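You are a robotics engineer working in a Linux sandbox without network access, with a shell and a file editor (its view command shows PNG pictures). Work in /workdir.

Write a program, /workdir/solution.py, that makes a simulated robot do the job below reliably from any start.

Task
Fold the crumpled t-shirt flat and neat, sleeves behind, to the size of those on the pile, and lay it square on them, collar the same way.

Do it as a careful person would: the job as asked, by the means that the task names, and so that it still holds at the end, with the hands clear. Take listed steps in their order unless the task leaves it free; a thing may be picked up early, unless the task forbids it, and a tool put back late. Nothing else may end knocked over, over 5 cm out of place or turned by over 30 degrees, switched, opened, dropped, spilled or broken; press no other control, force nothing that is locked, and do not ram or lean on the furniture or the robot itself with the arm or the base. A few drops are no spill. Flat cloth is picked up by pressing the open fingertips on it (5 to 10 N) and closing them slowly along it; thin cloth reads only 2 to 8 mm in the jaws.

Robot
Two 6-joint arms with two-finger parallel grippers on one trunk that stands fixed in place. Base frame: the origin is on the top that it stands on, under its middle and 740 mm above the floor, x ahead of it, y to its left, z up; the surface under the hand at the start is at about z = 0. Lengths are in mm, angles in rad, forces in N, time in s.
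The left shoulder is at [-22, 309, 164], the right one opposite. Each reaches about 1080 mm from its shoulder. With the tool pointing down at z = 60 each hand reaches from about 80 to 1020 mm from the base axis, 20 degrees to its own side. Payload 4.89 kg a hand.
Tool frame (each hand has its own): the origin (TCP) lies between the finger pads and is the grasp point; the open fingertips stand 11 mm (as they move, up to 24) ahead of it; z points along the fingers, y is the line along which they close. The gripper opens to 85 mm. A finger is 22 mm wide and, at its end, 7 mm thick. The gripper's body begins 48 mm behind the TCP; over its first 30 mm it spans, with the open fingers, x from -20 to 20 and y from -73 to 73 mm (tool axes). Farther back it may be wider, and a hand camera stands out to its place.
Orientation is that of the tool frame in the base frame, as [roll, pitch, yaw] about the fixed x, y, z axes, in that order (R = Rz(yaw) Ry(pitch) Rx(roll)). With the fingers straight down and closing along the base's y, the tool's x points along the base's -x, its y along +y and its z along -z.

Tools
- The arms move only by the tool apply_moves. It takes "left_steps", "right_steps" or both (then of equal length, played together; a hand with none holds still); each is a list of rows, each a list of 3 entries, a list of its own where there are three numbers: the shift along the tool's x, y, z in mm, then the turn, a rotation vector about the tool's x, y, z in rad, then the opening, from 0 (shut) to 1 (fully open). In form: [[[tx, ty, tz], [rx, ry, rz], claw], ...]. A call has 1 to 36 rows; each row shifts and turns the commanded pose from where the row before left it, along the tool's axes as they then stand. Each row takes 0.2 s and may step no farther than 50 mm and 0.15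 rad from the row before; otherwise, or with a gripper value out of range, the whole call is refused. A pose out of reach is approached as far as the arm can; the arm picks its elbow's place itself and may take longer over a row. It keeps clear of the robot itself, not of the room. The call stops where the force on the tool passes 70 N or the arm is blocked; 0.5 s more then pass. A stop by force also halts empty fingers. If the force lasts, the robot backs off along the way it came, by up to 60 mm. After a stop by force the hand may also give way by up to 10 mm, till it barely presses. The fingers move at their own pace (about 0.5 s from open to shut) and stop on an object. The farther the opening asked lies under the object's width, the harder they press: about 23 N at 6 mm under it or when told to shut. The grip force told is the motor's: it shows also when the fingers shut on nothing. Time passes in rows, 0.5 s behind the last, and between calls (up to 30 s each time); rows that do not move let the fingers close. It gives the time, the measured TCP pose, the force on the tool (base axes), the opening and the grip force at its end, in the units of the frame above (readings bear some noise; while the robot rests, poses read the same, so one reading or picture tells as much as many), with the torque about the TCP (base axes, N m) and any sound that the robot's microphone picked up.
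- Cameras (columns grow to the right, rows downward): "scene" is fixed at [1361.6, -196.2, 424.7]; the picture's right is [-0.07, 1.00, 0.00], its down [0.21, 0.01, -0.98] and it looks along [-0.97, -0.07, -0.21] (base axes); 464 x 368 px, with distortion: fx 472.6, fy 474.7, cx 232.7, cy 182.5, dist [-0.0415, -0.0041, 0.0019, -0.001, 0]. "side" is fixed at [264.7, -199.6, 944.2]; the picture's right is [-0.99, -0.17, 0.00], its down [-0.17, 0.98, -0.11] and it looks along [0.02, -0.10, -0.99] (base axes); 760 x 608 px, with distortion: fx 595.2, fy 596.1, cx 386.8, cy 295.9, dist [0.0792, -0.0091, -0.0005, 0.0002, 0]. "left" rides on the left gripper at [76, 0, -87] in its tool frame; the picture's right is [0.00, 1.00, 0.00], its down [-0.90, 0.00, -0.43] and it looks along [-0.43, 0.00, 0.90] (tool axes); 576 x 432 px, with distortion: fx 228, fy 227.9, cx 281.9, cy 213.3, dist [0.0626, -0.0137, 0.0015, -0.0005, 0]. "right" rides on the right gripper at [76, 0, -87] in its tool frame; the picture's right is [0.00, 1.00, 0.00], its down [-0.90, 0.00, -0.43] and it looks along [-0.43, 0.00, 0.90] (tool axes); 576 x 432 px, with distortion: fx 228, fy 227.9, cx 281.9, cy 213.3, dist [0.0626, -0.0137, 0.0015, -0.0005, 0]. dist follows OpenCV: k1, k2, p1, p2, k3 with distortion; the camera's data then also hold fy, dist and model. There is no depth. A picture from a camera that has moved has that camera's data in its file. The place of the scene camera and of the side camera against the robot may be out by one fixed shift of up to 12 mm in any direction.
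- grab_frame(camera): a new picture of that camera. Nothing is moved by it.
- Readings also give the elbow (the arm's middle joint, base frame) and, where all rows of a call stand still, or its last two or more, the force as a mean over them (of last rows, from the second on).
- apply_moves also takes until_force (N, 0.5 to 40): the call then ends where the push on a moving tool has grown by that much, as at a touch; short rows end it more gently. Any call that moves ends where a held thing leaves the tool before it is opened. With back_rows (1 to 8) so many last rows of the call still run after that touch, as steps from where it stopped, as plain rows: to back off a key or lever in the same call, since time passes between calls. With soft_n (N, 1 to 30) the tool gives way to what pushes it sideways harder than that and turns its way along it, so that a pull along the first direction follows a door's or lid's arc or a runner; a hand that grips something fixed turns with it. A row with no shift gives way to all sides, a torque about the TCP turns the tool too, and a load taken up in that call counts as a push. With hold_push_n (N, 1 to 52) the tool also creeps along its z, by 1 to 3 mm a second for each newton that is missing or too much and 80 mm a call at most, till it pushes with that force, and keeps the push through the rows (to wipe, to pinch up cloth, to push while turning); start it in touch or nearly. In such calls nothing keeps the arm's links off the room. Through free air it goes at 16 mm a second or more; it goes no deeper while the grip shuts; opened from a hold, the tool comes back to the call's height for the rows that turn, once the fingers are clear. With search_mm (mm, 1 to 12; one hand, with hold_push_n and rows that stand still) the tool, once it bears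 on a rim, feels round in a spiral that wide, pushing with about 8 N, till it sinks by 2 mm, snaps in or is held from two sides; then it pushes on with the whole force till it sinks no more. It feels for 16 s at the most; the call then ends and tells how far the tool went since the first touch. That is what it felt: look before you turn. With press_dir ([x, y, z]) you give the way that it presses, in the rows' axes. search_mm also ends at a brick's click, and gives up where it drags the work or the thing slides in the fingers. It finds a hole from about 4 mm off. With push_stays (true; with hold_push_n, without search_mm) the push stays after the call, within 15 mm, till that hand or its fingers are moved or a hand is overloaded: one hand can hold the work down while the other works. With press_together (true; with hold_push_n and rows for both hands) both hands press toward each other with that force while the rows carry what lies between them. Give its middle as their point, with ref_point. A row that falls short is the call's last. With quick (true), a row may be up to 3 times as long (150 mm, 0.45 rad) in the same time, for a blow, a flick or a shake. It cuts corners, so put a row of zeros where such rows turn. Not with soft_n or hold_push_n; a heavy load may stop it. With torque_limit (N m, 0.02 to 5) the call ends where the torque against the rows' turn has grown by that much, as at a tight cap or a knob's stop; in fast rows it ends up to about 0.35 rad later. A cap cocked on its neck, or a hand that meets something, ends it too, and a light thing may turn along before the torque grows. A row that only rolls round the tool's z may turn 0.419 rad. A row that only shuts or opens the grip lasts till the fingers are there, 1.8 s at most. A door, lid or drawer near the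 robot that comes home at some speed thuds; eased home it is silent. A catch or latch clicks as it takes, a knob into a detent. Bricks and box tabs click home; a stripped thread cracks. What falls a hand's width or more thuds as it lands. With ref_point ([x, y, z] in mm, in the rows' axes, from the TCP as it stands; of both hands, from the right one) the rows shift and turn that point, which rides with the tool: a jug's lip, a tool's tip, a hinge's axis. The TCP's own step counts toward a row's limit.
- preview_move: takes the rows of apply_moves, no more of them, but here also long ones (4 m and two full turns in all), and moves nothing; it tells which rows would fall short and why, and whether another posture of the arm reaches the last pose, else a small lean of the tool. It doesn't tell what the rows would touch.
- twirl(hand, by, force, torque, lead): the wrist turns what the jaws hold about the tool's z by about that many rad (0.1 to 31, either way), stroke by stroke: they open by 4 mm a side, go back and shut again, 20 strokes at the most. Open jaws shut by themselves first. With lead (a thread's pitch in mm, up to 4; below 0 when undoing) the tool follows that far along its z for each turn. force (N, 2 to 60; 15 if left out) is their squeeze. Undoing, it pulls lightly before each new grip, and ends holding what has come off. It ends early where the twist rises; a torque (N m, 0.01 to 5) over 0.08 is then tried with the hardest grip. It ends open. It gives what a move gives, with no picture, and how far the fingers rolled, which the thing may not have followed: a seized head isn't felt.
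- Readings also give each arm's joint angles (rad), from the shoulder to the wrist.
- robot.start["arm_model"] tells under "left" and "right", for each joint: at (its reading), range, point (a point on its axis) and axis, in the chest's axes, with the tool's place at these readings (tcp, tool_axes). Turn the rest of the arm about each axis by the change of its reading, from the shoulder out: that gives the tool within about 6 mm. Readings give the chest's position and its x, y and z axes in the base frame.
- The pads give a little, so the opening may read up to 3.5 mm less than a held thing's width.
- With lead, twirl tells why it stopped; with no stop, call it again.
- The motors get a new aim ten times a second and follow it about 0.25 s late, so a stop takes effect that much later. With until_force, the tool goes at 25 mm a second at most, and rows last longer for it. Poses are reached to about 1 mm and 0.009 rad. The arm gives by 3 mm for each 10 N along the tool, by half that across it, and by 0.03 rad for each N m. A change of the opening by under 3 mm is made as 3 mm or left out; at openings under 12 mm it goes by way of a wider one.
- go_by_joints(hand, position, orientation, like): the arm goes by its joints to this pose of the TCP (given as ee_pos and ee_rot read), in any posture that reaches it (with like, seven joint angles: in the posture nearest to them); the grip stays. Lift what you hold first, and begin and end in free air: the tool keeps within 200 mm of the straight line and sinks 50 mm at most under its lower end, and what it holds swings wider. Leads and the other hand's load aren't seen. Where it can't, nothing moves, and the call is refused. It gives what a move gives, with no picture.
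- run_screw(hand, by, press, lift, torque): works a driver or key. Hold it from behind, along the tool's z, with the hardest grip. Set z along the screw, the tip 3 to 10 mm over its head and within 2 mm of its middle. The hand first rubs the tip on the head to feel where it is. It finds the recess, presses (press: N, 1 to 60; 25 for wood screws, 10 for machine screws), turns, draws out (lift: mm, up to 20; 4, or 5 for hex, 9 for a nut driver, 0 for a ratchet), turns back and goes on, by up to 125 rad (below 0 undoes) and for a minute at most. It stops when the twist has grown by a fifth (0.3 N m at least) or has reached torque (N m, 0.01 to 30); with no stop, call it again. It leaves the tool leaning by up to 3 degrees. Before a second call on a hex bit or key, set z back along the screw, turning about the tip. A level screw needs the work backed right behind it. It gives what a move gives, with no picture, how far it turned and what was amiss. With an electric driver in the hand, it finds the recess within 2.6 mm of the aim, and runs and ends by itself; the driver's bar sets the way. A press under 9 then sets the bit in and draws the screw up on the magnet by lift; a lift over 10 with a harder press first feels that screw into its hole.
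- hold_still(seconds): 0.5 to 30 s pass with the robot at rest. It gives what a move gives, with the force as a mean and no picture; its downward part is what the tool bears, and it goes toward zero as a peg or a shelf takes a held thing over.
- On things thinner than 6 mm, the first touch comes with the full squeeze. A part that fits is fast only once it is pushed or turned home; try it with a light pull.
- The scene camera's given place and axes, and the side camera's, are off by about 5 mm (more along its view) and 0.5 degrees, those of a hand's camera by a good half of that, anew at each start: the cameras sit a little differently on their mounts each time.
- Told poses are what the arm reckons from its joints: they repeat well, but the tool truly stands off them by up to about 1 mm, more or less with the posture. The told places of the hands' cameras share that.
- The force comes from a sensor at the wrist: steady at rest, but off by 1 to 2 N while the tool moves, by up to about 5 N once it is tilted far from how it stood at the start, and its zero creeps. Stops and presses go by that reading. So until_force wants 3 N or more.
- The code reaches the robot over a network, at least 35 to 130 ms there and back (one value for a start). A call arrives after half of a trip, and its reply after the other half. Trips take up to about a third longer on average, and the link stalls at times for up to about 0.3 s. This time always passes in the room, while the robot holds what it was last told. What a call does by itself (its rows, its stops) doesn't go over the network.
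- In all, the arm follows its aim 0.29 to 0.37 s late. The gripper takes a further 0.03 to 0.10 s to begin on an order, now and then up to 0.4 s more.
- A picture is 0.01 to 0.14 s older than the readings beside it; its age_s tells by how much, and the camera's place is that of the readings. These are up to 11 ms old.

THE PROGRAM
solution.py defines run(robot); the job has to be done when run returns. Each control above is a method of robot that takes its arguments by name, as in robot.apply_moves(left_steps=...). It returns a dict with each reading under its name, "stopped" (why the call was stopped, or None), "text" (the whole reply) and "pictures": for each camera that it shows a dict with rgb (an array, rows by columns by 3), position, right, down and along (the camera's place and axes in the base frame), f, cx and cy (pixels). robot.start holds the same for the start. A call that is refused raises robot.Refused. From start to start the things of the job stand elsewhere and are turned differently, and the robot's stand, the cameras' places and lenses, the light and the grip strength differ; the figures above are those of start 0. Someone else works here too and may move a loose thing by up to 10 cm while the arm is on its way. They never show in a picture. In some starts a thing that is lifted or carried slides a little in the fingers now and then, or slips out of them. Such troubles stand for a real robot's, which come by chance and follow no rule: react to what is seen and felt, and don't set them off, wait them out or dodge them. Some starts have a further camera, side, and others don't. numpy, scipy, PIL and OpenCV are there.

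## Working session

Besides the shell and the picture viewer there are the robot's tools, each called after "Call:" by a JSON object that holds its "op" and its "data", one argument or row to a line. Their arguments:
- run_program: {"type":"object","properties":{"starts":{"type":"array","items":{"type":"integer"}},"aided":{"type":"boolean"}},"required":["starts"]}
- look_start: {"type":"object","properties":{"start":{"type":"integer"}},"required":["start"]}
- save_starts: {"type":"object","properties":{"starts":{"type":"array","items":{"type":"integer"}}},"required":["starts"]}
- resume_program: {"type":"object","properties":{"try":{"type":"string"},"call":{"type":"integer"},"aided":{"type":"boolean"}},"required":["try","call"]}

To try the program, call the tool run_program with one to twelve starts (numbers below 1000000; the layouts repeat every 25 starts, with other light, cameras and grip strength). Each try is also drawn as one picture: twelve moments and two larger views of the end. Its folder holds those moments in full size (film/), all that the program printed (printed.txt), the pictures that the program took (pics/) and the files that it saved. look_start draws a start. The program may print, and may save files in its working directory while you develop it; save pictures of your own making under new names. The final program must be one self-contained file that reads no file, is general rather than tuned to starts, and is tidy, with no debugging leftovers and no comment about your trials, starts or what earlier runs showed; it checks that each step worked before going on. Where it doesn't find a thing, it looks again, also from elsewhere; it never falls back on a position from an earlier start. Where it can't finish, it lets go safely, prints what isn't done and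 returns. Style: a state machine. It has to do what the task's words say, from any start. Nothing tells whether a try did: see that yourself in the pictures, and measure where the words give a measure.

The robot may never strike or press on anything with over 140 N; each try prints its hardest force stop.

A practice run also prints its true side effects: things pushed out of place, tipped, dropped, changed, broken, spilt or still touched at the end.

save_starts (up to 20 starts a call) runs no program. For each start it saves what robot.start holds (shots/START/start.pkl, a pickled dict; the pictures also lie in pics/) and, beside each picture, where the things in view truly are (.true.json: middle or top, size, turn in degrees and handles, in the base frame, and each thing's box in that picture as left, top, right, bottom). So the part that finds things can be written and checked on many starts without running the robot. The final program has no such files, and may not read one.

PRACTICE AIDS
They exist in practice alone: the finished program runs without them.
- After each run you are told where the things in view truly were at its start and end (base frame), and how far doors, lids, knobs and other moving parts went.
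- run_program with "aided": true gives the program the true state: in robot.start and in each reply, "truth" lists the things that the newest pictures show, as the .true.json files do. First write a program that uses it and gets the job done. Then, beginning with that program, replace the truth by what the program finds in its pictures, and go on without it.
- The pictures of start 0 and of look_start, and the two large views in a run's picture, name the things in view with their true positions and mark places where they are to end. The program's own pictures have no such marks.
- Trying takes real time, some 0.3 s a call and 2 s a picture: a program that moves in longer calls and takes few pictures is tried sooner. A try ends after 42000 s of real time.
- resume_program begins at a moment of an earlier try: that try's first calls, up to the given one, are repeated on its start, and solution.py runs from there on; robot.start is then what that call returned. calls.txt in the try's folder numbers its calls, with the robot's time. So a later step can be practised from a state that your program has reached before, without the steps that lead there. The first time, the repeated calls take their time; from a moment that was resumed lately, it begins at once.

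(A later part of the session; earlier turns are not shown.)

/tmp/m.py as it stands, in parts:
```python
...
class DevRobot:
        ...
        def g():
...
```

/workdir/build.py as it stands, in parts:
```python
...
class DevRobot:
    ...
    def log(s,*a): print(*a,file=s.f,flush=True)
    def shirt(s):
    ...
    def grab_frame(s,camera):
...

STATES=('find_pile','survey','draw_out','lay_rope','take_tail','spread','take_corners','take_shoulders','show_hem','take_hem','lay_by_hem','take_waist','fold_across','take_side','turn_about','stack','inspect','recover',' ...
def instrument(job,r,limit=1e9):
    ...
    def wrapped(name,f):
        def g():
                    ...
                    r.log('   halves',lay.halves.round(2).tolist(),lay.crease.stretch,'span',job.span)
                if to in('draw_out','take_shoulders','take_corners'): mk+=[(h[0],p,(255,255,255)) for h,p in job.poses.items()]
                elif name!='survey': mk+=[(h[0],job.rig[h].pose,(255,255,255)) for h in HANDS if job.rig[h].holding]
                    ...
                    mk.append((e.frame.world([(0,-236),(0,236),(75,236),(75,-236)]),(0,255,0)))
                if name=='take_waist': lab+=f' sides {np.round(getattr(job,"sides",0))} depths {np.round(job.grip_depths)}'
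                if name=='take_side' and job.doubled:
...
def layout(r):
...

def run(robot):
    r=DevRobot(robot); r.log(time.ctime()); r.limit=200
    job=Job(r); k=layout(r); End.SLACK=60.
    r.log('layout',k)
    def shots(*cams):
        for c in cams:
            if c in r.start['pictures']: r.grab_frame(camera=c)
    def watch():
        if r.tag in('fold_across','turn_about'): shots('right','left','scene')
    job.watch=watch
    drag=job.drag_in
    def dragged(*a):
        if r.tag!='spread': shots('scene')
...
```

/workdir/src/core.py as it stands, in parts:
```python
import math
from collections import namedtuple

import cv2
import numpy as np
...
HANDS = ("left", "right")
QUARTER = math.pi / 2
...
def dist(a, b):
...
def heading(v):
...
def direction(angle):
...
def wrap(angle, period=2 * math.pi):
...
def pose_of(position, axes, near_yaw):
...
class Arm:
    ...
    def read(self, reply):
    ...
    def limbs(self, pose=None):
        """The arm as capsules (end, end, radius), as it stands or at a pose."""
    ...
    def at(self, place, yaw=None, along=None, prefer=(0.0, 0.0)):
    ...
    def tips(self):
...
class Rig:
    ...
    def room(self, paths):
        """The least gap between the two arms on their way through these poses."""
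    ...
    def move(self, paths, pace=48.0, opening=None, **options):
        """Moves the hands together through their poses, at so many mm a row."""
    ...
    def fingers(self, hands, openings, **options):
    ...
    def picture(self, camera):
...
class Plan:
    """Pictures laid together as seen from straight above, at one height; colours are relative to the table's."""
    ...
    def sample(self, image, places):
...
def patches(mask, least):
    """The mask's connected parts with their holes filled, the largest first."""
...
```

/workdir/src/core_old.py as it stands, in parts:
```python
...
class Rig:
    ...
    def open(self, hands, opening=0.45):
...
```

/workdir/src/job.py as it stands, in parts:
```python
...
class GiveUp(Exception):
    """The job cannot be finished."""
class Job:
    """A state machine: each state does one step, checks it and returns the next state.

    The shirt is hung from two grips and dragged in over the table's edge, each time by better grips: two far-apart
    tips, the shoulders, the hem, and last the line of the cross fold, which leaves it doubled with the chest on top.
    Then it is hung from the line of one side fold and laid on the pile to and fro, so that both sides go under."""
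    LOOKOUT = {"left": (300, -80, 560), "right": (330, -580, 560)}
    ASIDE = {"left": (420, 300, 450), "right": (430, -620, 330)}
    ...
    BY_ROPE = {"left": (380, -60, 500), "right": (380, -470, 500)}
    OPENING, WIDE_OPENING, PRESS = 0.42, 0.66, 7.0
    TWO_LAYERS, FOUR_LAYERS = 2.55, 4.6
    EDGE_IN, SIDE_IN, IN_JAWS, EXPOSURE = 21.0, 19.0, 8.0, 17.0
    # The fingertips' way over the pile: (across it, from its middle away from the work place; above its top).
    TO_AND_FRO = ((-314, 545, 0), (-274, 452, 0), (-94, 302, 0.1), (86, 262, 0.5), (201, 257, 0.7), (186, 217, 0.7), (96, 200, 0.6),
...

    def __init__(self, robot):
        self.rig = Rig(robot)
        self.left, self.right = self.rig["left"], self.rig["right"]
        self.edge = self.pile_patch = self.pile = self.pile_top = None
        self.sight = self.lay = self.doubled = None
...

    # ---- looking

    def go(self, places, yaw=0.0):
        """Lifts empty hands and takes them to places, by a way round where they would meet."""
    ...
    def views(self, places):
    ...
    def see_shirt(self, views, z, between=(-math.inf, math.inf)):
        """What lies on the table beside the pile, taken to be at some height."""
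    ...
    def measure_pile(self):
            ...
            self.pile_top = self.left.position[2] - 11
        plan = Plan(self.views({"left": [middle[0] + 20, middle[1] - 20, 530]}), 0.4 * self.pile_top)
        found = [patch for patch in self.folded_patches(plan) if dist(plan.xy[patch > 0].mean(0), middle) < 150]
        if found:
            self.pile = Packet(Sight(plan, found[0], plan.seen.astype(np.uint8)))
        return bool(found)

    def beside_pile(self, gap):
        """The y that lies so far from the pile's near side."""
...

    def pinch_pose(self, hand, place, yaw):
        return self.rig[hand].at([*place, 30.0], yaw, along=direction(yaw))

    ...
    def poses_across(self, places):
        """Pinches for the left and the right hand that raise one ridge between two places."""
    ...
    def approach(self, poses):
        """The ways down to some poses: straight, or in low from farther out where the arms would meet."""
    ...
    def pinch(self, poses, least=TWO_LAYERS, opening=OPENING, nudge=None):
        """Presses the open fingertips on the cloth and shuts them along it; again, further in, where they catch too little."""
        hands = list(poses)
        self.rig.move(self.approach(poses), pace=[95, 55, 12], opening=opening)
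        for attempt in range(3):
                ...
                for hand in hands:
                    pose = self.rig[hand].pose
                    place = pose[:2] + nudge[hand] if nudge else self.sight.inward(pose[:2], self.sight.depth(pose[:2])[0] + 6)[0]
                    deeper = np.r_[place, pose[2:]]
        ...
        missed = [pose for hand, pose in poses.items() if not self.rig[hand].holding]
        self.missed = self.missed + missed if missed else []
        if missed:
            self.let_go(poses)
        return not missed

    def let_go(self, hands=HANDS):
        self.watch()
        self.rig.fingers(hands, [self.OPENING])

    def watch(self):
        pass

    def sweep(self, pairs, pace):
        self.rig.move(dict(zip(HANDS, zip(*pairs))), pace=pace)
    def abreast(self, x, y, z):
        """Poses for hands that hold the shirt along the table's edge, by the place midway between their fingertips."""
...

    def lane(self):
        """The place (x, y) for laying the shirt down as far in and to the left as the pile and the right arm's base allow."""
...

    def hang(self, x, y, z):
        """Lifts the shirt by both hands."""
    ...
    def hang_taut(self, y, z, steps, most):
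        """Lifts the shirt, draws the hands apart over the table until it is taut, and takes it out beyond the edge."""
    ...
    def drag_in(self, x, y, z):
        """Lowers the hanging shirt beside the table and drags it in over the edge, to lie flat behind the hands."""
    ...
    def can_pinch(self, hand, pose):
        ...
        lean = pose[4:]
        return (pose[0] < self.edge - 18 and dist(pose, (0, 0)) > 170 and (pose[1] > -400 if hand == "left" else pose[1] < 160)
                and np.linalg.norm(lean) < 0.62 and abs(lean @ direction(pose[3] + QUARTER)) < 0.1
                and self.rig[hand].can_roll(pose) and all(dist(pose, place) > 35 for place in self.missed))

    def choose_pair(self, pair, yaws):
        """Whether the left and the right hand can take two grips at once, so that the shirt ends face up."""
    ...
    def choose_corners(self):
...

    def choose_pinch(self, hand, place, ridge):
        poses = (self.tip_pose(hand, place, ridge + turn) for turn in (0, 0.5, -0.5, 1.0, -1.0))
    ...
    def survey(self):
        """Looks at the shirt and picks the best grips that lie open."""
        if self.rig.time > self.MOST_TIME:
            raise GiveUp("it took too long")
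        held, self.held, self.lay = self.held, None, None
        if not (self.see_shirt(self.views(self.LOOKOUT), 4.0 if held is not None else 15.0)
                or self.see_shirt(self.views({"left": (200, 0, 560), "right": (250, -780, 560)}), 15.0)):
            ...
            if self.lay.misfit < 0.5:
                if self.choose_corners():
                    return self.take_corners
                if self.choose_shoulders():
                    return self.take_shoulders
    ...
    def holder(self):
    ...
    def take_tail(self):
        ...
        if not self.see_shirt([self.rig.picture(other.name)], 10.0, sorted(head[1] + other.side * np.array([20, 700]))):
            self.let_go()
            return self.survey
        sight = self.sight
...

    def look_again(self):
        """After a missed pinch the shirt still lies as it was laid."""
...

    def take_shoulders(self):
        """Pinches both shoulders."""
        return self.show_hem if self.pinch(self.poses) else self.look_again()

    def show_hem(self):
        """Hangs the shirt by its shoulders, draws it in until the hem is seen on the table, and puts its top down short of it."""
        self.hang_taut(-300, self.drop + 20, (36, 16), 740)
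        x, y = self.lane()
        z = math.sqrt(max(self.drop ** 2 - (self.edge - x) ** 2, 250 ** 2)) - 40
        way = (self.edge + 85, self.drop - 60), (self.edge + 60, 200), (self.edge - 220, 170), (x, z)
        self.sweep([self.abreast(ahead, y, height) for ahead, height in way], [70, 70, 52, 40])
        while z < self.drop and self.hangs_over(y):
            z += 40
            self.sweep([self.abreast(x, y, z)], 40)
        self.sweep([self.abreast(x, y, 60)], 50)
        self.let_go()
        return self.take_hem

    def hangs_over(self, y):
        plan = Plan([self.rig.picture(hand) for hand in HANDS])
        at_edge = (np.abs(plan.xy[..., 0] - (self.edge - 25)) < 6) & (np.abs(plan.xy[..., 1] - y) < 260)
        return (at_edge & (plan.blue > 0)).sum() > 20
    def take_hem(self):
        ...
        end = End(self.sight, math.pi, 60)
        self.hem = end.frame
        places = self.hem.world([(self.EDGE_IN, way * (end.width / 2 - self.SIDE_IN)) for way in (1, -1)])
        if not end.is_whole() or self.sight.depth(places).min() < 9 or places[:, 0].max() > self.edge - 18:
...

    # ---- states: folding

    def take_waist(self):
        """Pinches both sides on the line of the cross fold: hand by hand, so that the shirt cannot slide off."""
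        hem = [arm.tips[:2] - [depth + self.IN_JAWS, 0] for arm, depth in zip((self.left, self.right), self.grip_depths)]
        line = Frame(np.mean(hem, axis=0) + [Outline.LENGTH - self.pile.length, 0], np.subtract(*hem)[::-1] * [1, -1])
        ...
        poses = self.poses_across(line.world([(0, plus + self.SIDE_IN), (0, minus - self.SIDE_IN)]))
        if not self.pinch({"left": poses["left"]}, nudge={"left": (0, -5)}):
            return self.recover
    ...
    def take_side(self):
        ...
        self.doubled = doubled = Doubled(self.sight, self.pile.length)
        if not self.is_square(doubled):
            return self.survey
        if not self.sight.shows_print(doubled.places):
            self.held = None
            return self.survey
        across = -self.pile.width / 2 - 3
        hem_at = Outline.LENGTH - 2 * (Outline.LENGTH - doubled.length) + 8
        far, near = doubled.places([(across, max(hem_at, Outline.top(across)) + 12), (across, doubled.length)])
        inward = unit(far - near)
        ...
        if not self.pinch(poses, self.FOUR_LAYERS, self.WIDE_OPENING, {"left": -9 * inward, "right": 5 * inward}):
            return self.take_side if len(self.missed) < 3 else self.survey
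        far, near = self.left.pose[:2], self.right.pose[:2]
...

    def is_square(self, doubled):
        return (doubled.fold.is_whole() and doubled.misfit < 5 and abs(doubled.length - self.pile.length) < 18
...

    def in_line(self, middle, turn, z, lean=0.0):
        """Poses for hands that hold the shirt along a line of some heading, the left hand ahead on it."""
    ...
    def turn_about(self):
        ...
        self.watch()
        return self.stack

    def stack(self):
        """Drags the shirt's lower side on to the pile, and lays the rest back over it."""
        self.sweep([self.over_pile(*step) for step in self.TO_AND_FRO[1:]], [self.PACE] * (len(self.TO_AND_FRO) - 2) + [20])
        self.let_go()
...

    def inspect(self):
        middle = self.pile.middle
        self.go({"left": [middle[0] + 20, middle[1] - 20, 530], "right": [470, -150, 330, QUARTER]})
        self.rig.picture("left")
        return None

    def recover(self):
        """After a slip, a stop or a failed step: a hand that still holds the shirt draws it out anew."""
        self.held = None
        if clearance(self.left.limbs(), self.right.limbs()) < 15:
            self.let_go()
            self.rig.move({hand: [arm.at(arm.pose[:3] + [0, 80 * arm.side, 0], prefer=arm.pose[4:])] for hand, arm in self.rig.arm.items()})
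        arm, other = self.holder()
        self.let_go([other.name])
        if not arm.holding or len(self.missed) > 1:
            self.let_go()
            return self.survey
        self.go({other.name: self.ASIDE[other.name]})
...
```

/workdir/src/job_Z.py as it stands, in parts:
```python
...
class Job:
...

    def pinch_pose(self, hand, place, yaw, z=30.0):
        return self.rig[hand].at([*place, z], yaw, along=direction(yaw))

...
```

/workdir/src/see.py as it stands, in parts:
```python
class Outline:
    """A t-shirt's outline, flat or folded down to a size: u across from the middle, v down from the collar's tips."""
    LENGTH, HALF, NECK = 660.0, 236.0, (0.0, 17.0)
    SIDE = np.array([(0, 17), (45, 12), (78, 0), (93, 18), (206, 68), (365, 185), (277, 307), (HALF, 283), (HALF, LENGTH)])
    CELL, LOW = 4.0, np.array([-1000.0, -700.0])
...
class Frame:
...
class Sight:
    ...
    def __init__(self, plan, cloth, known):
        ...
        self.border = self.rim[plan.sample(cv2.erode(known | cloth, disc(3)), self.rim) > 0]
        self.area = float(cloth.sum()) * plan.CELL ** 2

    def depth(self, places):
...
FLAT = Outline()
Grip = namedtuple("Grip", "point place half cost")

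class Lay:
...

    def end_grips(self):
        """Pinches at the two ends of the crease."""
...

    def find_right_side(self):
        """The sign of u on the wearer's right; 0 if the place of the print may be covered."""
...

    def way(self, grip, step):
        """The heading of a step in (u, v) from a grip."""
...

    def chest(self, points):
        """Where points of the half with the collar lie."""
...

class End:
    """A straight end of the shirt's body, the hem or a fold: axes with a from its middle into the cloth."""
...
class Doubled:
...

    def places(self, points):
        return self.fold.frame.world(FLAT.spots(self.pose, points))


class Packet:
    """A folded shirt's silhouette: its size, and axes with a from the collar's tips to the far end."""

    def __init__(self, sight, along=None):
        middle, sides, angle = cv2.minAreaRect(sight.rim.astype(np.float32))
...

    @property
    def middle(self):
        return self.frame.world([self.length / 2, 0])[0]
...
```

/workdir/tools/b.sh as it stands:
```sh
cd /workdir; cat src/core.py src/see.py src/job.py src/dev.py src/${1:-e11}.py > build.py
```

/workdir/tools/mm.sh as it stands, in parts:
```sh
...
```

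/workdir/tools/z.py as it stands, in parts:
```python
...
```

```bash
cd /workdir; cp src/job.py src/job_023.py; cp src/see.py src/see_023.py; cp src/core.py src/core_023.py
python - <<'E'
import re
def sub(s,a,b,count=1):
    assert s.count(a)>=1,a
    assert count!=1 or s.count(a)==1,a
    return s.replace(a,b)
def cut(s,a,b,new=''):
    i=s.index(a); j=s.index(b,i) if b else len(s)
    return s[:i]+new+s[j:]
s=open('src/see.py').read()
s=sub(s,'''Grip = namedtuple("Grip", "point place half cost")''','''Grip = namedtuple("Grip", "point place ridge cost")''')
s=sub(s,'''        self.area = float(cloth.sum()) * plan.CELL ** 2
''','')
s=cut(s,'    def end_grips(self):','    def find_right_side','''    def point_at(self, place):
        """The (u, v) that a pinch at a place would hold: midway between the halves, where it catches both."""
        spot = self.crease.local(place)
        points = np.array([np.ravel(FLAT.material(pose, spot * mirror)) for pose, mirror in zip(self.halves, self.MIRROR)])
        outside = FLAT.outside(*points.T)[0]
        return points[outside <= max(outside.min(), 0)].mean(0)

    def end_grips(self):
        """Pinches by the two ends of the crease."""
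        a, b = self.crease.local(self.sight.rim).T
        for way in (1, -1):
            for band in (20, 55, 85):
                place = self.sight.inward(self.sight.rim[np.argmax(way * a - 999 * (np.abs(b - band) > 20))], 20)[0]
                yield Grip(self.point_at(place), place, heading(self.crease.along), 20 + 0.15 * band)

    def top_grips(self):
        """Pinches along the shoulders and the sleeves, where nothing but that part of the shirt would be caught."""
        for point in ((side * u, Outline.top(u) + depth) for side in (1, -1) for depth in (23, 48) for u in (175, 205, 230, 260, 300, 330)):
            pose, support = self.fitted(point)
            place, half = self.place(point, pose), self.half_of(point)
            clear = self.clear(place, half)
            if self.crease.local(place)[0, 1] > 40 and clear > 16 and support > 0.35 and self.sight.depth(place)[0] > 4:
                cost = 60 * max(0.0, 0.7 - support) + 1.2 * max(0.0, 26 - clear)
                yield Grip(np.array(point), place, self.way(point, (1, 0.4 * np.sign(point[0]))), cost)

    def tip_grips(self):
        """Pinches on the sleeves' tips, where they stick out."""
        for side in (1, -1):
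            point, outward = Outline.SLEEVE * [side, 1], np.array([side, -0.15])
            half, rim = self.half_of(point), self.sight.rim
            guess, within = self.on_half(half, self.fitted(point)[0], [point, point - outward])
            near = rim[np.linalg.norm(rim - guess, axis=1) < 60]
            if len(near) == 0 or self.crease.local(guess)[0, 1] < 110:
                continue
            for depth in (18, 15, 12):
                place = self.sight.inward(near[np.argmax(near @ (guess - within))], depth)[0]
                if self.exposure(place, half) > 15:
                    yield Grip(point - 1.4 * depth * outward, place, self.way(point, outward), 2.0 * (18 - depth))

''')
s=cut(s,'    def way(self, grip, step):','    def chest','''    def way(self, point, step):
        """The heading of a step in (u, v) from a point."""
        half = self.half_of(point)
        return heading(np.subtract(*self.on_half(half, self.halves[half], [step, (0, 0)])))

''')
s=sub(s,'''    LENGTH, HALF, NECK = 660.0, 236.0, (0.0, 17.0)
    SIDE = np.array([(0, 17), (45, 12), (78, 0), (93, 18), (206, 68), (365, 185), (277, 307), (HALF, 283), (HALF, LENGTH)])''','''    LENGTH, HALF, NECK, SLEEVE = 660.0, 236.0, np.array([0.0, 17.0]), np.array([365.0, 185.0])
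    SIDE = np.array([NECK, (45, 12), (78, 0), (93, 18), (206, 68), SLEEVE, (277, 307), (HALF, 283), (HALF, LENGTH)])''')
s=sub(s,'''class End:''','''def slant(sight, frame, first, last):
    """The mean slope of those sides against the axes."""
    a, b = frame.local(sight.border).T
    seen = [(a > first) & (a < last) & (way * b > 150) for way in (1, -1)]
    return median([np.polyfit(a[on], b[on], 1)[0] for on in seen if on.sum() > 60], 0.0)


class End:''')
s=cut(s,'    def __init__(self, sight, along=None):','    @property\n    def middle','''    def __init__(self, sight):
        middle, lengths, angle = cv2.minAreaRect(sight.rim.astype(np.float32))
        ways = [direction(math.radians(angle) + k * QUARTER) for k in range(int(lengths[0] < lengths[1]), 4, 2)]
        border = sight.border if len(sight.border) > 50 else sight.rim
        self.misfit, self.frame, self.width, self.length = min((self.fit(border, middle, way) for way in ways), key=lambda f: f[0])

    def beyond(self, places):
        """How far places lie outside the packet's rectangle."""
        half = np.array([self.length, self.width]) / 2
        return (np.abs(self.frame.local(places) - half * [1, 0]) - half).max(1)

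    def print_in(self, plan):
        """Where on the packet's axes the chest's print shows; nan if it does not."""
        a, b = self.frame.local(plan.xy[plan.seen & (plan.tint < 0.5)]).T
        on = (np.abs(a - self.length / 2) < 100) & (np.abs(b) < self.width / 2 - 12)
        return np.array([median(a[on], math.nan), median(b[on], math.nan)])

''')
open('src/see.py','w').write(s)

s=open('src/job.py').read()
s=cut(s,'    """A state machine: each state','    LOOKOUT','''    """A state machine: each state does one step, checks it and returns the next state.

    The shirt is hung from two grips and dragged in over the table's edge, each time by better grips: two far-apart
    tips, the shoulders, the hem, and last the line of the cross fold, which leaves it doubled with the chest on top.
    Then it is hung from the line of one side fold and laid on the pile to and fro, so that both sides go under."""
''')
s=sub(s,'''    EDGE_IN, SIDE_IN, IN_JAWS, EXPOSURE = 21.0, 19.0, 8.0, 17.0
''','''    EDGE_IN, SIDE_IN = 21.0, 19.0
    GATHERED, FOLD_TAKES = 17.0, 10.0
''')
s=cut(s,'    # The fingertips\' way over','    def __init__','''    # The fingertips' way over the pile: across it, from its middle away from the work place; above its top; their lean.
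    TO_AND_FRO = ((-314, 545, 0), (-274, 452, 0), (-94, 302, 0.1), (86, 262, 0.5), (227, 257, 0.62), (212, 217, 0.62),
                  (112, 200, 0.6), (11, 115, 0.5), (-54, 58, 0.5), (-122, 22, 0.5))
    LAST_RESTART, MOST_TIME = 480.0, 850.0

''')
s=cut(s,'        self.edge = self.pile_patch','    # ---- looking','''        self.edge = self.pile_patch = self.pile = self.pile_top = self.pile_print = None
        self.sight = self.lay = self.doubled = self.held = None
        self.poses = self.span = self.drop = self.grip_depths = self.line = self.from_fold = None
        self.missed, self.gathered = [], {}

    def run(self):
        state = self.find_pile
        while state is not None:
            restarts = state in (self.find_pile, self.survey, self.take_sleeves, self.take_off)
            if self.rig.time > (self.LAST_RESTART if restarts else self.MOST_TIME):
                raise GiveUp("it took too many attempts")
            try:
                state = state()
            except Stopped:
                state = self.recover

''')
s=sub(s,'''        plan = Plan(self.views({"left": [middle[0] + 20, middle[1] - 20, 530]}), 0.4 * self.pile_top)
''','''        views = self.views({"left": [*middle + self.OVER_PILE[:2], self.OVER_PILE[2]]})
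        plan = Plan(views, 0.4 * self.pile_top)
''')
s=sub(s,'''plan.seen.astype(np.uint8)))
        return bool(found)''','''plan.seen.astype(np.uint8)))
            self.pile_print = self.pile.print_in(Plan(views, self.pile_top))
        return bool(found)''')
s=sub(s,'''    OPENING, WIDE''','''    OVER_PILE = np.array([20.0, -20.0, 530.0])
    OPENING, WIDE''')
s=sub(s,'''    def pinch_pose(self, hand, place, yaw):
        return self.rig[hand].at([*place, 30.0], yaw, along=direction(yaw))''','''    def pinch_pose(self, hand, place, yaw, z=30.0):
        return self.rig[hand].at([*place, z], yaw, along=direction(yaw))''')
s=sub(s,'''        hands = list(poses)
        self.rig.move(self.approach''','''        hands, self.gathered = list(poses), dict.fromkeys(poses, 0.0)
        self.rig.move(self.approach''')
s=sub(s,'''                    pose = self.rig[hand].pose
                    place =''','''                    self.gathered[hand] += self.GATHERED * self.rig[hand].holding
                    pose = self.rig[hand].pose
                    place =''')
s=cut(s,'        self.missed = self.missed + missed if','    def sweep','''        if missed:
            self.missed += missed
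            self.let_go(poses)
        else:
            self.missed, self.held = [], None
        return not missed

    def let_go(self, hands=HANDS):
        self.rig.fingers(hands, [self.OPENING])

''')
s=cut(s,'    def lane(self):','    def hang(self','''    def past_base(self, y, gap):
        """The least x for the shirt's middle at some y that keeps its right end so far from the right arm's base."""
        base = self.right.base
        return base[0] + math.sqrt(max(gap ** 2 - (y - self.span / 2 - base[1]) ** 2, 0))

    def lane(self):
        """The place (x, y) for laying the shirt down as far in and to the left as the pile and the right arm's base allow."""
        y = min(60, self.beside_pile(60)) - self.span / 2
        return max(self.edge - 390, self.past_base(y, 125)), y

''')
s=sub(s,'''        return (pose[0] < self.edge - 18 and dist(pose, (0, 0)) > 170 and (pose[1] > -400 if hand == "left" else pose[1] < 160)
                and np.linalg.norm(lean) < 0.62 and abs(lean @ direction(pose[3] + QUARTER)) < 0.1''','''        return (pose[0] < self.edge - 18 and dist(pose, (0, 0)) > 170 and self.pile.beyond(pose[:2])[0] > 45
                and (pose[1] > -400 if hand == "left" else pose[1] < 160)
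                and np.linalg.norm(lean) < 0.62 and abs(lean @ direction(pose[3] + QUARTER)) < 0.1''')
s=cut(s,'    def choose_pair(self','    def choose_pinch','''    def choose_pair(self, pair):
        """Whether the left and the right hand can take two grips at once."""
        if pair[0].place[1] < pair[1].place[1] + 100:
            return False
        self.poses = {}
        for hand, grip in zip(HANDS, pair):
            yaw = wrap(grip.ridge + QUARTER, math.pi) - QUARTER
            poses = (self.pinch_pose(hand, grip.place, yaw + turn) for turn in (0, 0.35, -0.35, 0.7, -0.7, 1.05, -1.05))
            self.poses[hand] = next((pose for pose in poses if self.can_pinch(hand, pose)), None)
        if any(pose is None for pose in self.poses.values()) or self.rig.room(self.approach(self.poses)) < 25:
            return False
        self.span = dist(pair[0].point, pair[1].point) - 50
        self.drop = Outline.LENGTH - (pair[0].point[1] + pair[1].point[1]) / 2
        return True

    def choose_shoulders(self):
        """Picks a pinch on each shoulder or sleeve, the wearer's right for the left hand, so that the shirt ends face up."""
        def cost(pair):
            return sum(grip.cost + 0.2 * abs(abs(grip.point[0]) - 215) for grip in pair) + 0.1 * abs(pair[0].point[1] - pair[1].point[1])

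        lay = self.lay
        grips = [grip for grip in (*lay.top_grips(), *lay.tip_grips(), *lay.end_grips()) if grip.point[1] < 300 and abs(grip.point[0]) > 150]
        pairs = [sorted((one, other), key=lambda grip: -grip.place[1]) for one in grips for other in grips if one.point[0] > 0 > other.point[0]]
        return any(map(self.choose_pair, sorted((pair for pair in pairs if pair[0].point[0] * lay.right_side >= 0), key=cost)))

    def choose_side(self):
        """Picks a pinch on a hip or else on a sleeve: on the wearer's right for the left hand, or the other way round."""
        for u, v in ((213, 530), (213, 480), (213, 575), (305, 235), (325, 190), (280, 265), (270, 160)):
            for grip in filter(None, (self.lay.grip((side * u, v), (1, 0), 4) for side in (1, -1))):
                to_left = grip.point[0] * self.lay.right_side or grip.place[1] - self.sight.middle[1]
                if self.choose_pinch("left" if to_left > 0 else "right", grip.place, grip.ridge):
                    return True
        return False

''')
s=cut(s,'        if self.rig.time > self.MOST_TIME:\n            raise GiveUp("it took too long")','        if not (self.see_shirt(self.views(self.LOOKOUT)','        held, self.lay = self.held, None\n')
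s=sub(s,'''                if self.choose_corners():
                    return self.take_corners
''','')
s=cut(s,'    def look_again(self):','    def hangs_over','''    def take_shoulders(self):
        """Pinches both shoulders."""
        return self.show_hem if self.pinch(self.poses) else self.survey

    def show_hem(self):
        """Hangs the shirt by its shoulders, draws it in until the hem is seen on the table, and puts its top down short of it."""
        self.hang_taut(-300, self.drop + 20, (36, 16), 740)
        x, y = self.lane()
        upper_arm = self.right.limbs(self.abreast(x + 120, y, 300)[1])[:3]
        free = max(x, *(max(a[0], b[0]) + radius + 20 for a, b, radius in upper_arm))
        z = self.drop - (self.edge - free) + 60
        way = (self.edge + 85, self.drop - 60), (self.edge + 60, 200), (max(free, self.edge - 220), 170), (free, z)
        self.sweep([self.abreast(ahead, y, height) for ahead, height in way], [70, 70, 52, 40])
        while z < self.drop and self.hangs_over(y):
            z += 30
            self.sweep([self.abreast(free, y, z)], 40)
        self.sweep([self.abreast(free, y, 50), self.abreast(x, y, 45)], [50, 35])
        self.let_go()
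        return self.take_hem

''')
s=cut(s,'        self.hem = end.frame\n','    # ---- states: folding','''        places = end.frame.world([(self.EDGE_IN, way * (end.width / 2 - self.SIDE_IN)) for way in (1, -1)])
        if not end.is_whole() or self.sight.depth(places).min() < 9 or places[:, 0].max() > self.edge - 18:
            return self.survey
        if not self.pinch(self.poses_across(places)):
            return self.take_hem if len(self.missed) < 3 else self.survey
        self.grip_depths = [end.frame.local(arm.pose[:2])[0, 0] + self.gathered[arm.name] for arm in (self.left, self.right)]
        self.span = dist(self.left.pose, self.right.pose) + 4
        return self.lay_by_hem

    def lay_by_hem(self):
        """Lays the shirt flat and face up, the hem nearest; its top stays hanging over the edge."""
        y = self.beside_pile(275)
        self.hang_taut(y, 680, (18, 10), 2 * Outline.HALF)
        self.drag_in(max(self.edge - 400, self.past_base(y, 110)), y, 680)
        return self.take_waist

''')
s=cut(s,'        hem = [arm.tips[:2] - [depth','        if not self.pinch({"left": poses["left"]}','''        hem = [arm.tips[:2] - [depth, 0] for arm, depth in zip((self.left, self.right), self.grip_depths)]
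        line = Frame(np.mean(hem, axis=0) + [Outline.LENGTH - self.pile.length + self.FOLD_TAKES, 0], np.subtract(*hem)[::-1] * [1, -1])
        self.let_go(["left"])
        if not self.see_shirt(self.views({"left": (320, line.origin[1] + 60, 520)}), 2.0):
            return self.recover
        line = Frame(line.origin, line.along + slant(self.sight, line, -220, 30) / 2 * line.across)
        right, left = sides(self.sight, line, -70, 10)
        if not abs(right - left - 2 * Outline.HALF) < End.SLACK:
            return self.recover
        poses = self.poses_across(line.world([(0, left + self.SIDE_IN), (0, right - self.SIDE_IN)]))
''')
s=cut(s,'        if not self.is_square(doubled):','        across = -self.pile','''        if not self.sight.shows_print(doubled.places):
            self.held = None
            return self.survey
        if not doubled.is_square(self.pile.length):
            return self.take_sleeves
''')
s=sub(s,'''        hem_at = Outline.LENGTH - 2 * (Outline.LENGTH - doubled.length) + 8''','''        hem_at = 2 * doubled.length - Outline.LENGTH + 8''')
s=sub(s,'''return self.take_side if len(self.missed) < 3 else self.survey''','''return self.take_side if len(self.missed) < 3 else self.take_sleeves''')
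s=cut(s,'    def is_square(self, doubled):','    def in_line','''    def take_sleeves(self):
        """Pinches the sleeves where they stick out of the doubled shirt, to lay it flat anew."""
        rim, self.missed = self.sight.rim, []
        places = [self.sight.inward(rim[np.argmax(way * rim[:, 1])], 18)[0] for way in (1, -1)]
        pair = [Grip(np.array([way * dist(*places) / 2, Outline.SLEEVE[1]]), place, -QUARTER, 0.0) for way, place in zip((1, -1), places)]
        return self.take_shoulders if self.choose_pair(pair) else self.survey

''')
s=sub(s,'''        self.watch()
        return self.stack''','''        return self.stack''')
s=cut(s,'        self.sweep([self.over_pile(*step) for step in self.TO_AND_FRO[1:]]','        self.let_go()\n        return self.inspect','''        way = [self.over_pile(*step) for step in self.TO_AND_FRO[1:]]
        self.sweep(way, [34] * (len(way) - 1) + [20])
''')
s=cut(s,'    def inspect(self):','    def recover','''    def inspect(self):
        """Checks from above that nothing hangs over the pile's edges, and that the print lies where the pile's does."""
        self.go({"left": [*self.pile.middle + self.OVER_PILE[:2], self.OVER_PILE[2]], "right": self.ASIDE["right"]})
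        plan = Plan([self.rig.picture("left")], self.pile_top + 17)
        found = [patch for patch in patches(plan.blue & (plan.xy[..., 0] < self.edge + 60), 30000) if plan.sample(patch, self.pile.middle)[0]]
        overhang = self.pile.beyond(plan.places(rim(found[0]))).max() if found else math.inf
        astray = np.abs(self.pile.print_in(plan) - self.pile_print).max()
        return None if overhang < 20 and astray < 21 else self.take_off

    def take_off(self):
        """Pinches a shirt that lies badly on the pile, to begin anew."""
        pose = self.pinch_pose("left", self.pile.middle, -QUARTER, self.pile_top + 42)
        return self.lay_rope if self.pinch({"left": pose}, 2.0, nudge={"left": (15, 0)}) else self.inspect

    # ---- troubles

''')
s+='''
    def withdraw(self):
        """Puts down what a hand still holds, and takes both hands clear."""
        with suppress(Stopped, self.rig.robot.Refused):
            if self.recover() == self.lay_rope:
                arm = self.holder()[0]
                self.rig.move({arm.name: [arm.at([self.edge - 200, -200, z]) for z in (700, 80)]}, pace=60)
        with suppress(Stopped, self.rig.robot.Refused):
            self.let_go()
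            self.go(self.ASIDE)
'''
open('src/job.py','w').write(s)

s=open('src/see.py').read()
s=cut(s,'    def top_grips(self):','    def tip_grips','''    def grip(self, point, ridge, margin):
        """A pinch at a point of the shirt that raises a ridge along some (u, v), if the other half lies a margin away."""
        pose, support = self.fitted(point)
        place, half = self.place(point, pose), self.half_of(point)
        clear = self.clear(place, half)
        if self.crease.local(place)[0, 1] < 40 or clear < margin or support < 0.35 or self.sight.depth(place)[0] < 4:
            return None
        return Grip(np.array(point, float), place, self.way(point, ridge), 60 * max(0.0, 0.7 - support) + 1.2 * max(0.0, 26 - clear))

    def top_grips(self):
        """Pinches along the shoulders and the sleeves."""
        return filter(None, (self.grip((side * u, Outline.top(u) + depth), (1, 0.4 * side), 16)
                             for side in (1, -1) for depth in (23, 48) for u in (175, 205, 230, 260, 300, 330)))

''')
s=sub(s,'''    def places(self, points):
        return self.fold.frame.world(FLAT.spots(self.pose, points))
''','''    def places(self, points):
        return self.fold.frame.world(FLAT.spots(self.pose, points))

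    def is_square(self, length):
        return (self.fold.is_whole() and self.fold.straight > 300 and self.misfit < 6 and -13 < self.length - length < 17
                and abs(self.skew) < 0.07 and abs(self.aside) < 20)
''')
open('src/see.py','w').write(s)
s=open('src/core.py').read()
s=sub(s,'from collections import namedtuple\n','from collections import namedtuple\nfrom contextlib import suppress\n')
open('src/core.py','w').write(s)
open('src/main.py','w').write('''

def run(robot):
    job = Job(robot)
    try:
        job.run()
    except (GiveUp, robot.Refused) as reason:
        job.withdraw()
        print(f"Not done: the shirt does not lie neatly folded on the pile ({reason}).")
    else:
        print("Done: the shirt lies folded on the pile.")
''')
E
cat > tools/t45.py <<'E'
exec(open('tools/lays.py').read())
ims=[]; n=ok=0
for run in sys.argv[1:]:
    job=job_for(run)
    for k,(pics,ends,lab) in enumerate(lays(run)):
        vs=G(run,*pics); job.see_shirt(vs,4.0)
        for a in job.rig.arm.values(): a.read(vs[1].state); a.pose=m.pose_of(a.position,a.turn,0.)
        job.lay=lay=m.Lay(job.sight,ends); job.missed=[]
        got=[]; cp=m.Job.choose_pair
        def f(pair):
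            got[:]=pair; return cp(job,pair)
        job.choose_pair=f
        t=time.time(); r=job.choose_shoulders(); n+=1; ok+=r
        print(run,k,f'mis {lay.misfit:.2f}',lay.right_side,r,[(g.point.round().tolist(),g.place.round().tolist(),round(g.cost),round(job.poses[h][3],2)) for h,g in zip(m.HANDS,got)] if r else '',round(job.span or 0),round(time.time()-t,1))
        mk=[]
        if r:
            for h,p in job.poses.items():
                mk.append((h[0],p,(255,255,255))); e=m.direction(p[3]+m.QUARTER)*20; mk.append(([p[:2]-e,p[:2]+e],(0,255,255)))
        ims.append(draw(job,lay,f'{run[-2:]} {k} {r}',mk))
print(ok,'of',n)
cv2.imwrite('view/a.png',sheet(ims,5,380))
E
python tools/t45.py $(cd runs; ls -d 023_*)
```

```text
023_start75 0 mis 0.25 1.0 True [([256.0, 142.0], [174.0, -6.0], 33, np.float64(-1.52)), ([-330.0, 182.0], [461.0, -470.0], 0, np.float64(-1.21))] 537 0.1
023_start75 1 mis 0.27 1.0 True [([205.0, 91.0], [214.0, -77.0], 0, np.float64(-0.43)), ([-175.0, 77.0], [487.0, -340.0], 7, np.float64(-1.2))] 330 0.1
023_start76 0 mis 0.31 1.0 True [([330.0, 182.0], [178.0, 27.0], 17, np.float64(-2.58)), ([-340.0, 189.0], [478.0, -476.0], 0, np.float64(-0.67))] 620 0.1
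023_start76 1 mis 0.40 -0.0 False  620 0.1
023_start77 0 mis 0.24 1.0 True [([175.0, 77.0], [256.0, -55.0], 0, np.float64(-0.52)), ([-260.0, 131.0], [485.0, -429.0], 2, np.float64(-1.28))] 388 0.1
023_start78 0 mis 0.44 1.0 False  0 0.1
023_start79 0 mis 0.30 -1.0 True [([-300.0, 185.0], [192.0, 26.0], 4, np.float64(-2.6)), ([340.0, 189.0], [454.0, -470.0], 0, np.float64(-0.68))] 590 0.1
023_start80 0 mis 0.26 1.0 True [([205.0, 91.0], [225.0, -44.0], 0, np.float64(-0.55)), ([-260.0, 131.0], [464.0, -440.0], 0, np.float64(-1.31))] 417 0.1
023_start81 0 mis 0.29 -1.0 False  0 0.1
023_start83 0 mis 0.33 1.0 True [([332.0, 192.0], [176.0, 6.0], 28, np.float64(-1.51)), ([-340.0, 189.0], [472.0, -476.0], 0, np.float64(-0.64))] 622 0.1
023_start84 0 mis 0.26 1.0 True [([328.0, 164.0], [176.0, 2.0], 33, np.float64(-1.53)), ([-340.0, 189.0], [464.0, -484.0], 0, np.float64(-0.69))] 618 0.1
023_start85 0 mis 0.23 1.0 True [([272.0, 136.0], [174.0, 10.0], 28, np.float64(-1.55)), ([-300.0, 160.0], [470.0, -447.0], 7, np.float64(-1.27))] 523 0.1
023_start85 1 mis 0.20 1.0 True [([296.0, 166.0], [176.0, 40.0], 28, np.float64(-1.59)), ([-230.0, 134.0], [480.0, -331.0], 1, np.float64(-1.16))] 477 0.1
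023_start85 2 mis 0.19 0.0 True [([-316.0, 215.0], [190.0, 38.0], 23, np.float64(-1.6)), ([317.0, 164.0], [170.0, -590.0], 23, np.float64(-1.6))] 585 0.1
023_start86 0 mis 0.28 1.0 True [([246.0, 120.0], [194.0, -10.0], 28, np.float64(-1.55)), ([-340.0, 189.0], [470.0, -466.0], 0, np.float64(-0.68))] 540 0.1
023_start87 0 mis 0.29 1.0 True [([313.0, 166.0], [172.0, 30.0], 23, np.float64(-1.55)), ([-300.0, 160.0], [475.0, -446.0], 1, np.float64(-1.23))] 563 0.1
13 of 16
```

View /workdir/view/a.png

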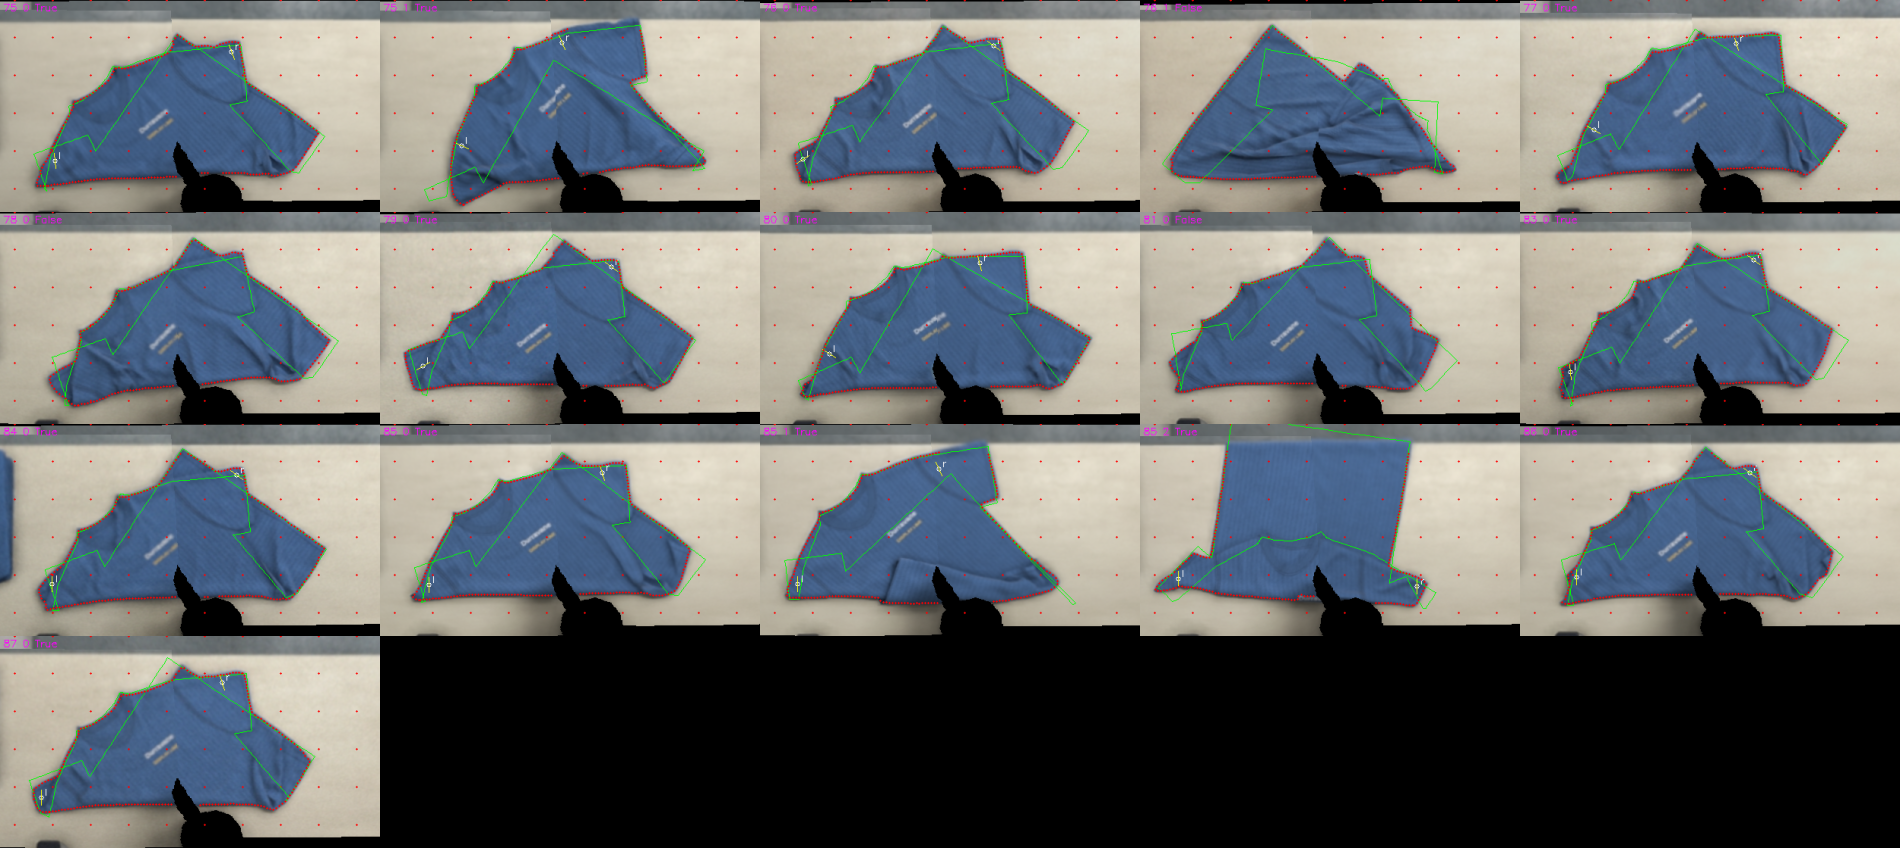

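```bash
cd /workdir; python tools/t45.py $(cd runs; ls -d 022_* 021_*) 2>&1 | sed 's/np.float64//g' | cut -c1-190
```

```text
021_start50 0 mis 0.22 0.0 True [([-205.0, 91.0], [494.0, -304.0], 0, (-1.79)), ([205.0, 91.0], [268.0, -643.0], 0, (-2.55))] 360 0.1
Traceback (most recent call last):
  File "/workdir/tools/t45.py", line 7, in <module>
    for a in job.rig.arm.values(): a.read(vs[1].state); a.pose=m.pose_of(a.position,a.turn,0.)
                                          ~~^^^
IndexError: list index out of range
```

```bash
cd /workdir; sed -i 's/a.read(vs\[1\].state)/a.read(vs[-1].state)/' tools/t45.py; python tools/t45.py $(cd runs; ls -d 022_*) 2>&1 | sed 's/np.float64//g' | cut -c1-190
```

```text
022_start63 0 mis 0.38 1.0 True [([300.0, 185.0], [192.0, -98.0], 9, (-2.58)), ([-340.0, 189.0], [486.0, -550.0], 0, (-0.56))] 590 0.1
022_start63 1 mis 0.73 1.0 False  590 0.1
022_start64 0 mis 0.26 1.0 False  0 0.1
022_start64 1 mis 0.57 -0.0 False  0 0.1
022_start65 0 mis 0.25 1.0 True [([325.0, 176.0], [180.0, -54.0], 23, (-1.53)), ([-330.0, 182.0], [483.0, -541.0], 0, (-1.21))] 605 0.1
022_start65 1 mis 0.23 0.0 True [([-260.0, 131.0], [252.0, -21.0], 0, (-2.98)), ([205.0, 91.0], [451.0, -327.0], 0, (-1.12))] 417 0.1
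022_start66 0 mis 0.38 1.0 True [([309.0, 171.0], [176.0, -118.0], 23, (-1.49)), ([-340.0, 189.0], [496.0, -564.0], 0, (-0.6))] 600 0.1
022_start68 0 mis 0.31 1.0 True [([262.0, 127.0], [142.0, -96.0], 23, (-1.49)), ([-330.0, 182.0], [494.0, -545.0], 0, (-1.18))] 545 0.1
022_start68 1 mis 0.59 1.0 True [([300.0, 185.0], [228.0, -61.0], 5, (-2.73)), ([-344.0, 188.0], [528.0, -538.0], 6, (-0.66))] 594 0.1
022_start69 0 mis 0.28 1.0 True [([330.0, 182.0], [217.0, -38.0], 5, (-2.61)), ([-340.0, 189.0], [484.0, -532.0], 0, (-0.66))] 620 0.1
022_start69 1 mis 0.29 -0.0 False  620 0.2
022_start70 0 mis 0.37 1.0 False  0 0.9
022_start70 1 mis 0.35 -0.0 False  0 0.1
022_start71 0 mis 0.26 1.0 True [([247.0, 147.0], [186.0, -106.0], 33, (-1.48)), ([-300.0, 160.0], [488.0, -523.0], 0, (-1.17))] 497 0.1
022_start71 1 mis 0.35 0.0 False  497 0.1
022_start72 0 mis 0.31 1.0 True [([330.0, 182.0], [207.0, -52.0], 8, (-2.61)), ([-340.0, 189.0], [476.0, -546.0], 0, (-0.66))] 620 0.1
022_start72 1 mis 0.18 1.0 False  620 0.4
022_start73 0 mis 0.23 -1.0 True [([-319.0, 150.0], [234.0, -18.0], 23, (-1.69)), ([348.0, 188.0], [462.0, -534.0], 12, (-0.75))] 618 0.1
022_start73 1 mis 0.42 -1.0 True [([-230.0, 109.0], [263.0, -21.0], 0, (-3.1)), ([230.0, 109.0], [403.0, -265.0], 14, (-0.98))] 410 0.1
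022_start74 0 mis 0.34 -0.0 True [([175.0, 77.0], [272.0, -166.0], 1, (-0.71)), ([-340.0, 189.0], [410.0, -676.0], 0, (-0.94))] 477 0.1
022_start74 1 mis 0.23 -0.0 True [([205.0, 91.0], [262.0, -149.0], 0, (-0.56)), ([-175.0, 77.0], [508.0, -449.0], 18, (-1.33))] 330 0.1
13 of 21
```

```bash
cd /workdir; python - <<'E'
s=open('src/dev.py').read()
s=s.replace("'take_corners','take_shoulders'","'take_shoulders'").replace("'recover','unstack','mend')","'recover','take_sleeves','take_off')").replace("('draw_out','take_shoulders','take_corners')","('draw_out','take_shoulders')")
s=s.replace("""f' sides {np.round(getattr(job,"sides",0))} depths""","""f' depths""")
open('src/dev.py','w').write(s)
open('src/e12.py','w').write('''

def run(robot):
    r=DevRobot(robot); r.log(time.ctime()); r.limit=LIMIT
    job=Job(r); k=layout(r)
    r.log('layout',k)
    def shots(*cams):
        for c in cams:
            if c in r.start['pictures']: r.grab_frame(camera=c)
    let_go=job.let_go
    def watched(*a):
        if r.tag in('fold_across','show_hem'): shots('scene')
        let_go(*a)
    job.let_go=watched
    global slant,sides
    def logged(f):
        def g(*a):
            v=f(*a)
            if r.tag=='take_waist': r.log('  ',f.__name__,np.round(v,3))
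            return v
        return g
    slant,sides=logged(slant),logged(sides)
    pair=job.choose_pair
    def chosen(p):
        ok=pair(p)
        if ok: r.log('   grips',[(g.point.round().tolist(),g.place.round().tolist(),round(g.cost)) for g in p])
        return ok
    job.choose_pair=chosen
    look=job.inspect; picture=job.rig.picture; last=[]
    def pic(c):
        last[:]=[picture(c)]; return last[0]
    job.rig.picture=pic
    forced=[]
    def inspect():
        nxt=look()
        plan=Plan(last,job.pile_top+17)
        found=[p for p in patches(plan.blue&(plan.xy[...,0]<job.edge+60),30000) if plan.sample(p,job.pile.middle)[0]]
        r.log('   overhang',[round(job.pile.beyond(plan.places(rim(p))).max()) for p in found],'astray',(job.pile.print_in(plan)-job.pile_print).round(),'neat',nxt is None)
        shots('scene','side'); r.log('FINAL',r.shirt())
        if k%4==1 and r.last['time']<LIMIT-35 and not forced: forced.append(1); return job.take_off
        return nxt
    job.inspect=inspect
    instrument(job,r,limit=LIMIT-60)
    try: job.run()
    except (Enough,GiveUp) as e: r.log('END',repr(e))
    except Exception:
        import traceback; r.log(traceback.format_exc()); print('crash')
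    r.log(time.ctime())
LIMIT=240
''')
E
sed -i 's/e11/e12/' tools/b.sh; sh tools/b.sh; python -m pyflakes build.py 2>/dev/null | head; sed -i 's/^LIMIT=240/LIMIT=400/' build.py; LAY1=1 sh tools/mm.sh - 13 14
```

```text
crash
start 13 sim time 0 real 0
Wed Dec 30 01:49:34 2026
layout 13
Traceback (most recent call last):
  File "/workdir/build.py", line 1413, in run
    try: job.run()
         ~~~~~~~^^
  File "/workdir/tools/mock4.py", line 146, in run
    pickle.dump((r,{k:v for k,v in job.__dict__.items() if not callable(v) and not k.isupper()}),open(f'{state.tag}.st','wb')); job.rig.robot,r.m,r.dev=rob,m,dev
    ~~~~~~~~~~~^^^^^^^^^^^^^^^^^^^^^^^^^^^^^^^^^^^^^^^^^^^^^^^^^^^^^^^^^^^^^^^^^^^^^^^^^^^^^^^^^^^^^^^^^^^^^^^^^^^^^^^^^^^^^^^
AttributeError: Can't get local object 'run.<locals>.pic'

Wed Dec 30 01:49:34 2026
crash
start 14 sim time 0 real 0
Wed Dec 30 01:49:34 2026
layout 14
Traceback (most recent call last):
  File "/workdir/build.py", line 1413, in run
    try: job.run()
         ~~~~~~~^^
  File "/workdir/tools/mock4.py", line 146, in run
    pickle.dump((r,{k:v for k,v in job.__dict__.items() if not callable(v) and not k.isupper()}),open(f'{state.tag}.st','wb')); job.rig.robot,r.m,r.dev=rob,m,dev
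    ~~~~~~~~~~~^^^^^^^^^^^^^^^^^^^^^^^^^^^^^^^^^^^^^^^^^^^^^^^^^^^^^^^^^^^^^^^^^^^^^^^^^^^^^^^^^^^^^^^^^^^^^^^^^^^^^^^^^^^^^^^
AttributeError: Can't get local object 'run.<locals>.pic'

Wed Dec 30 01:49:34 2026
```

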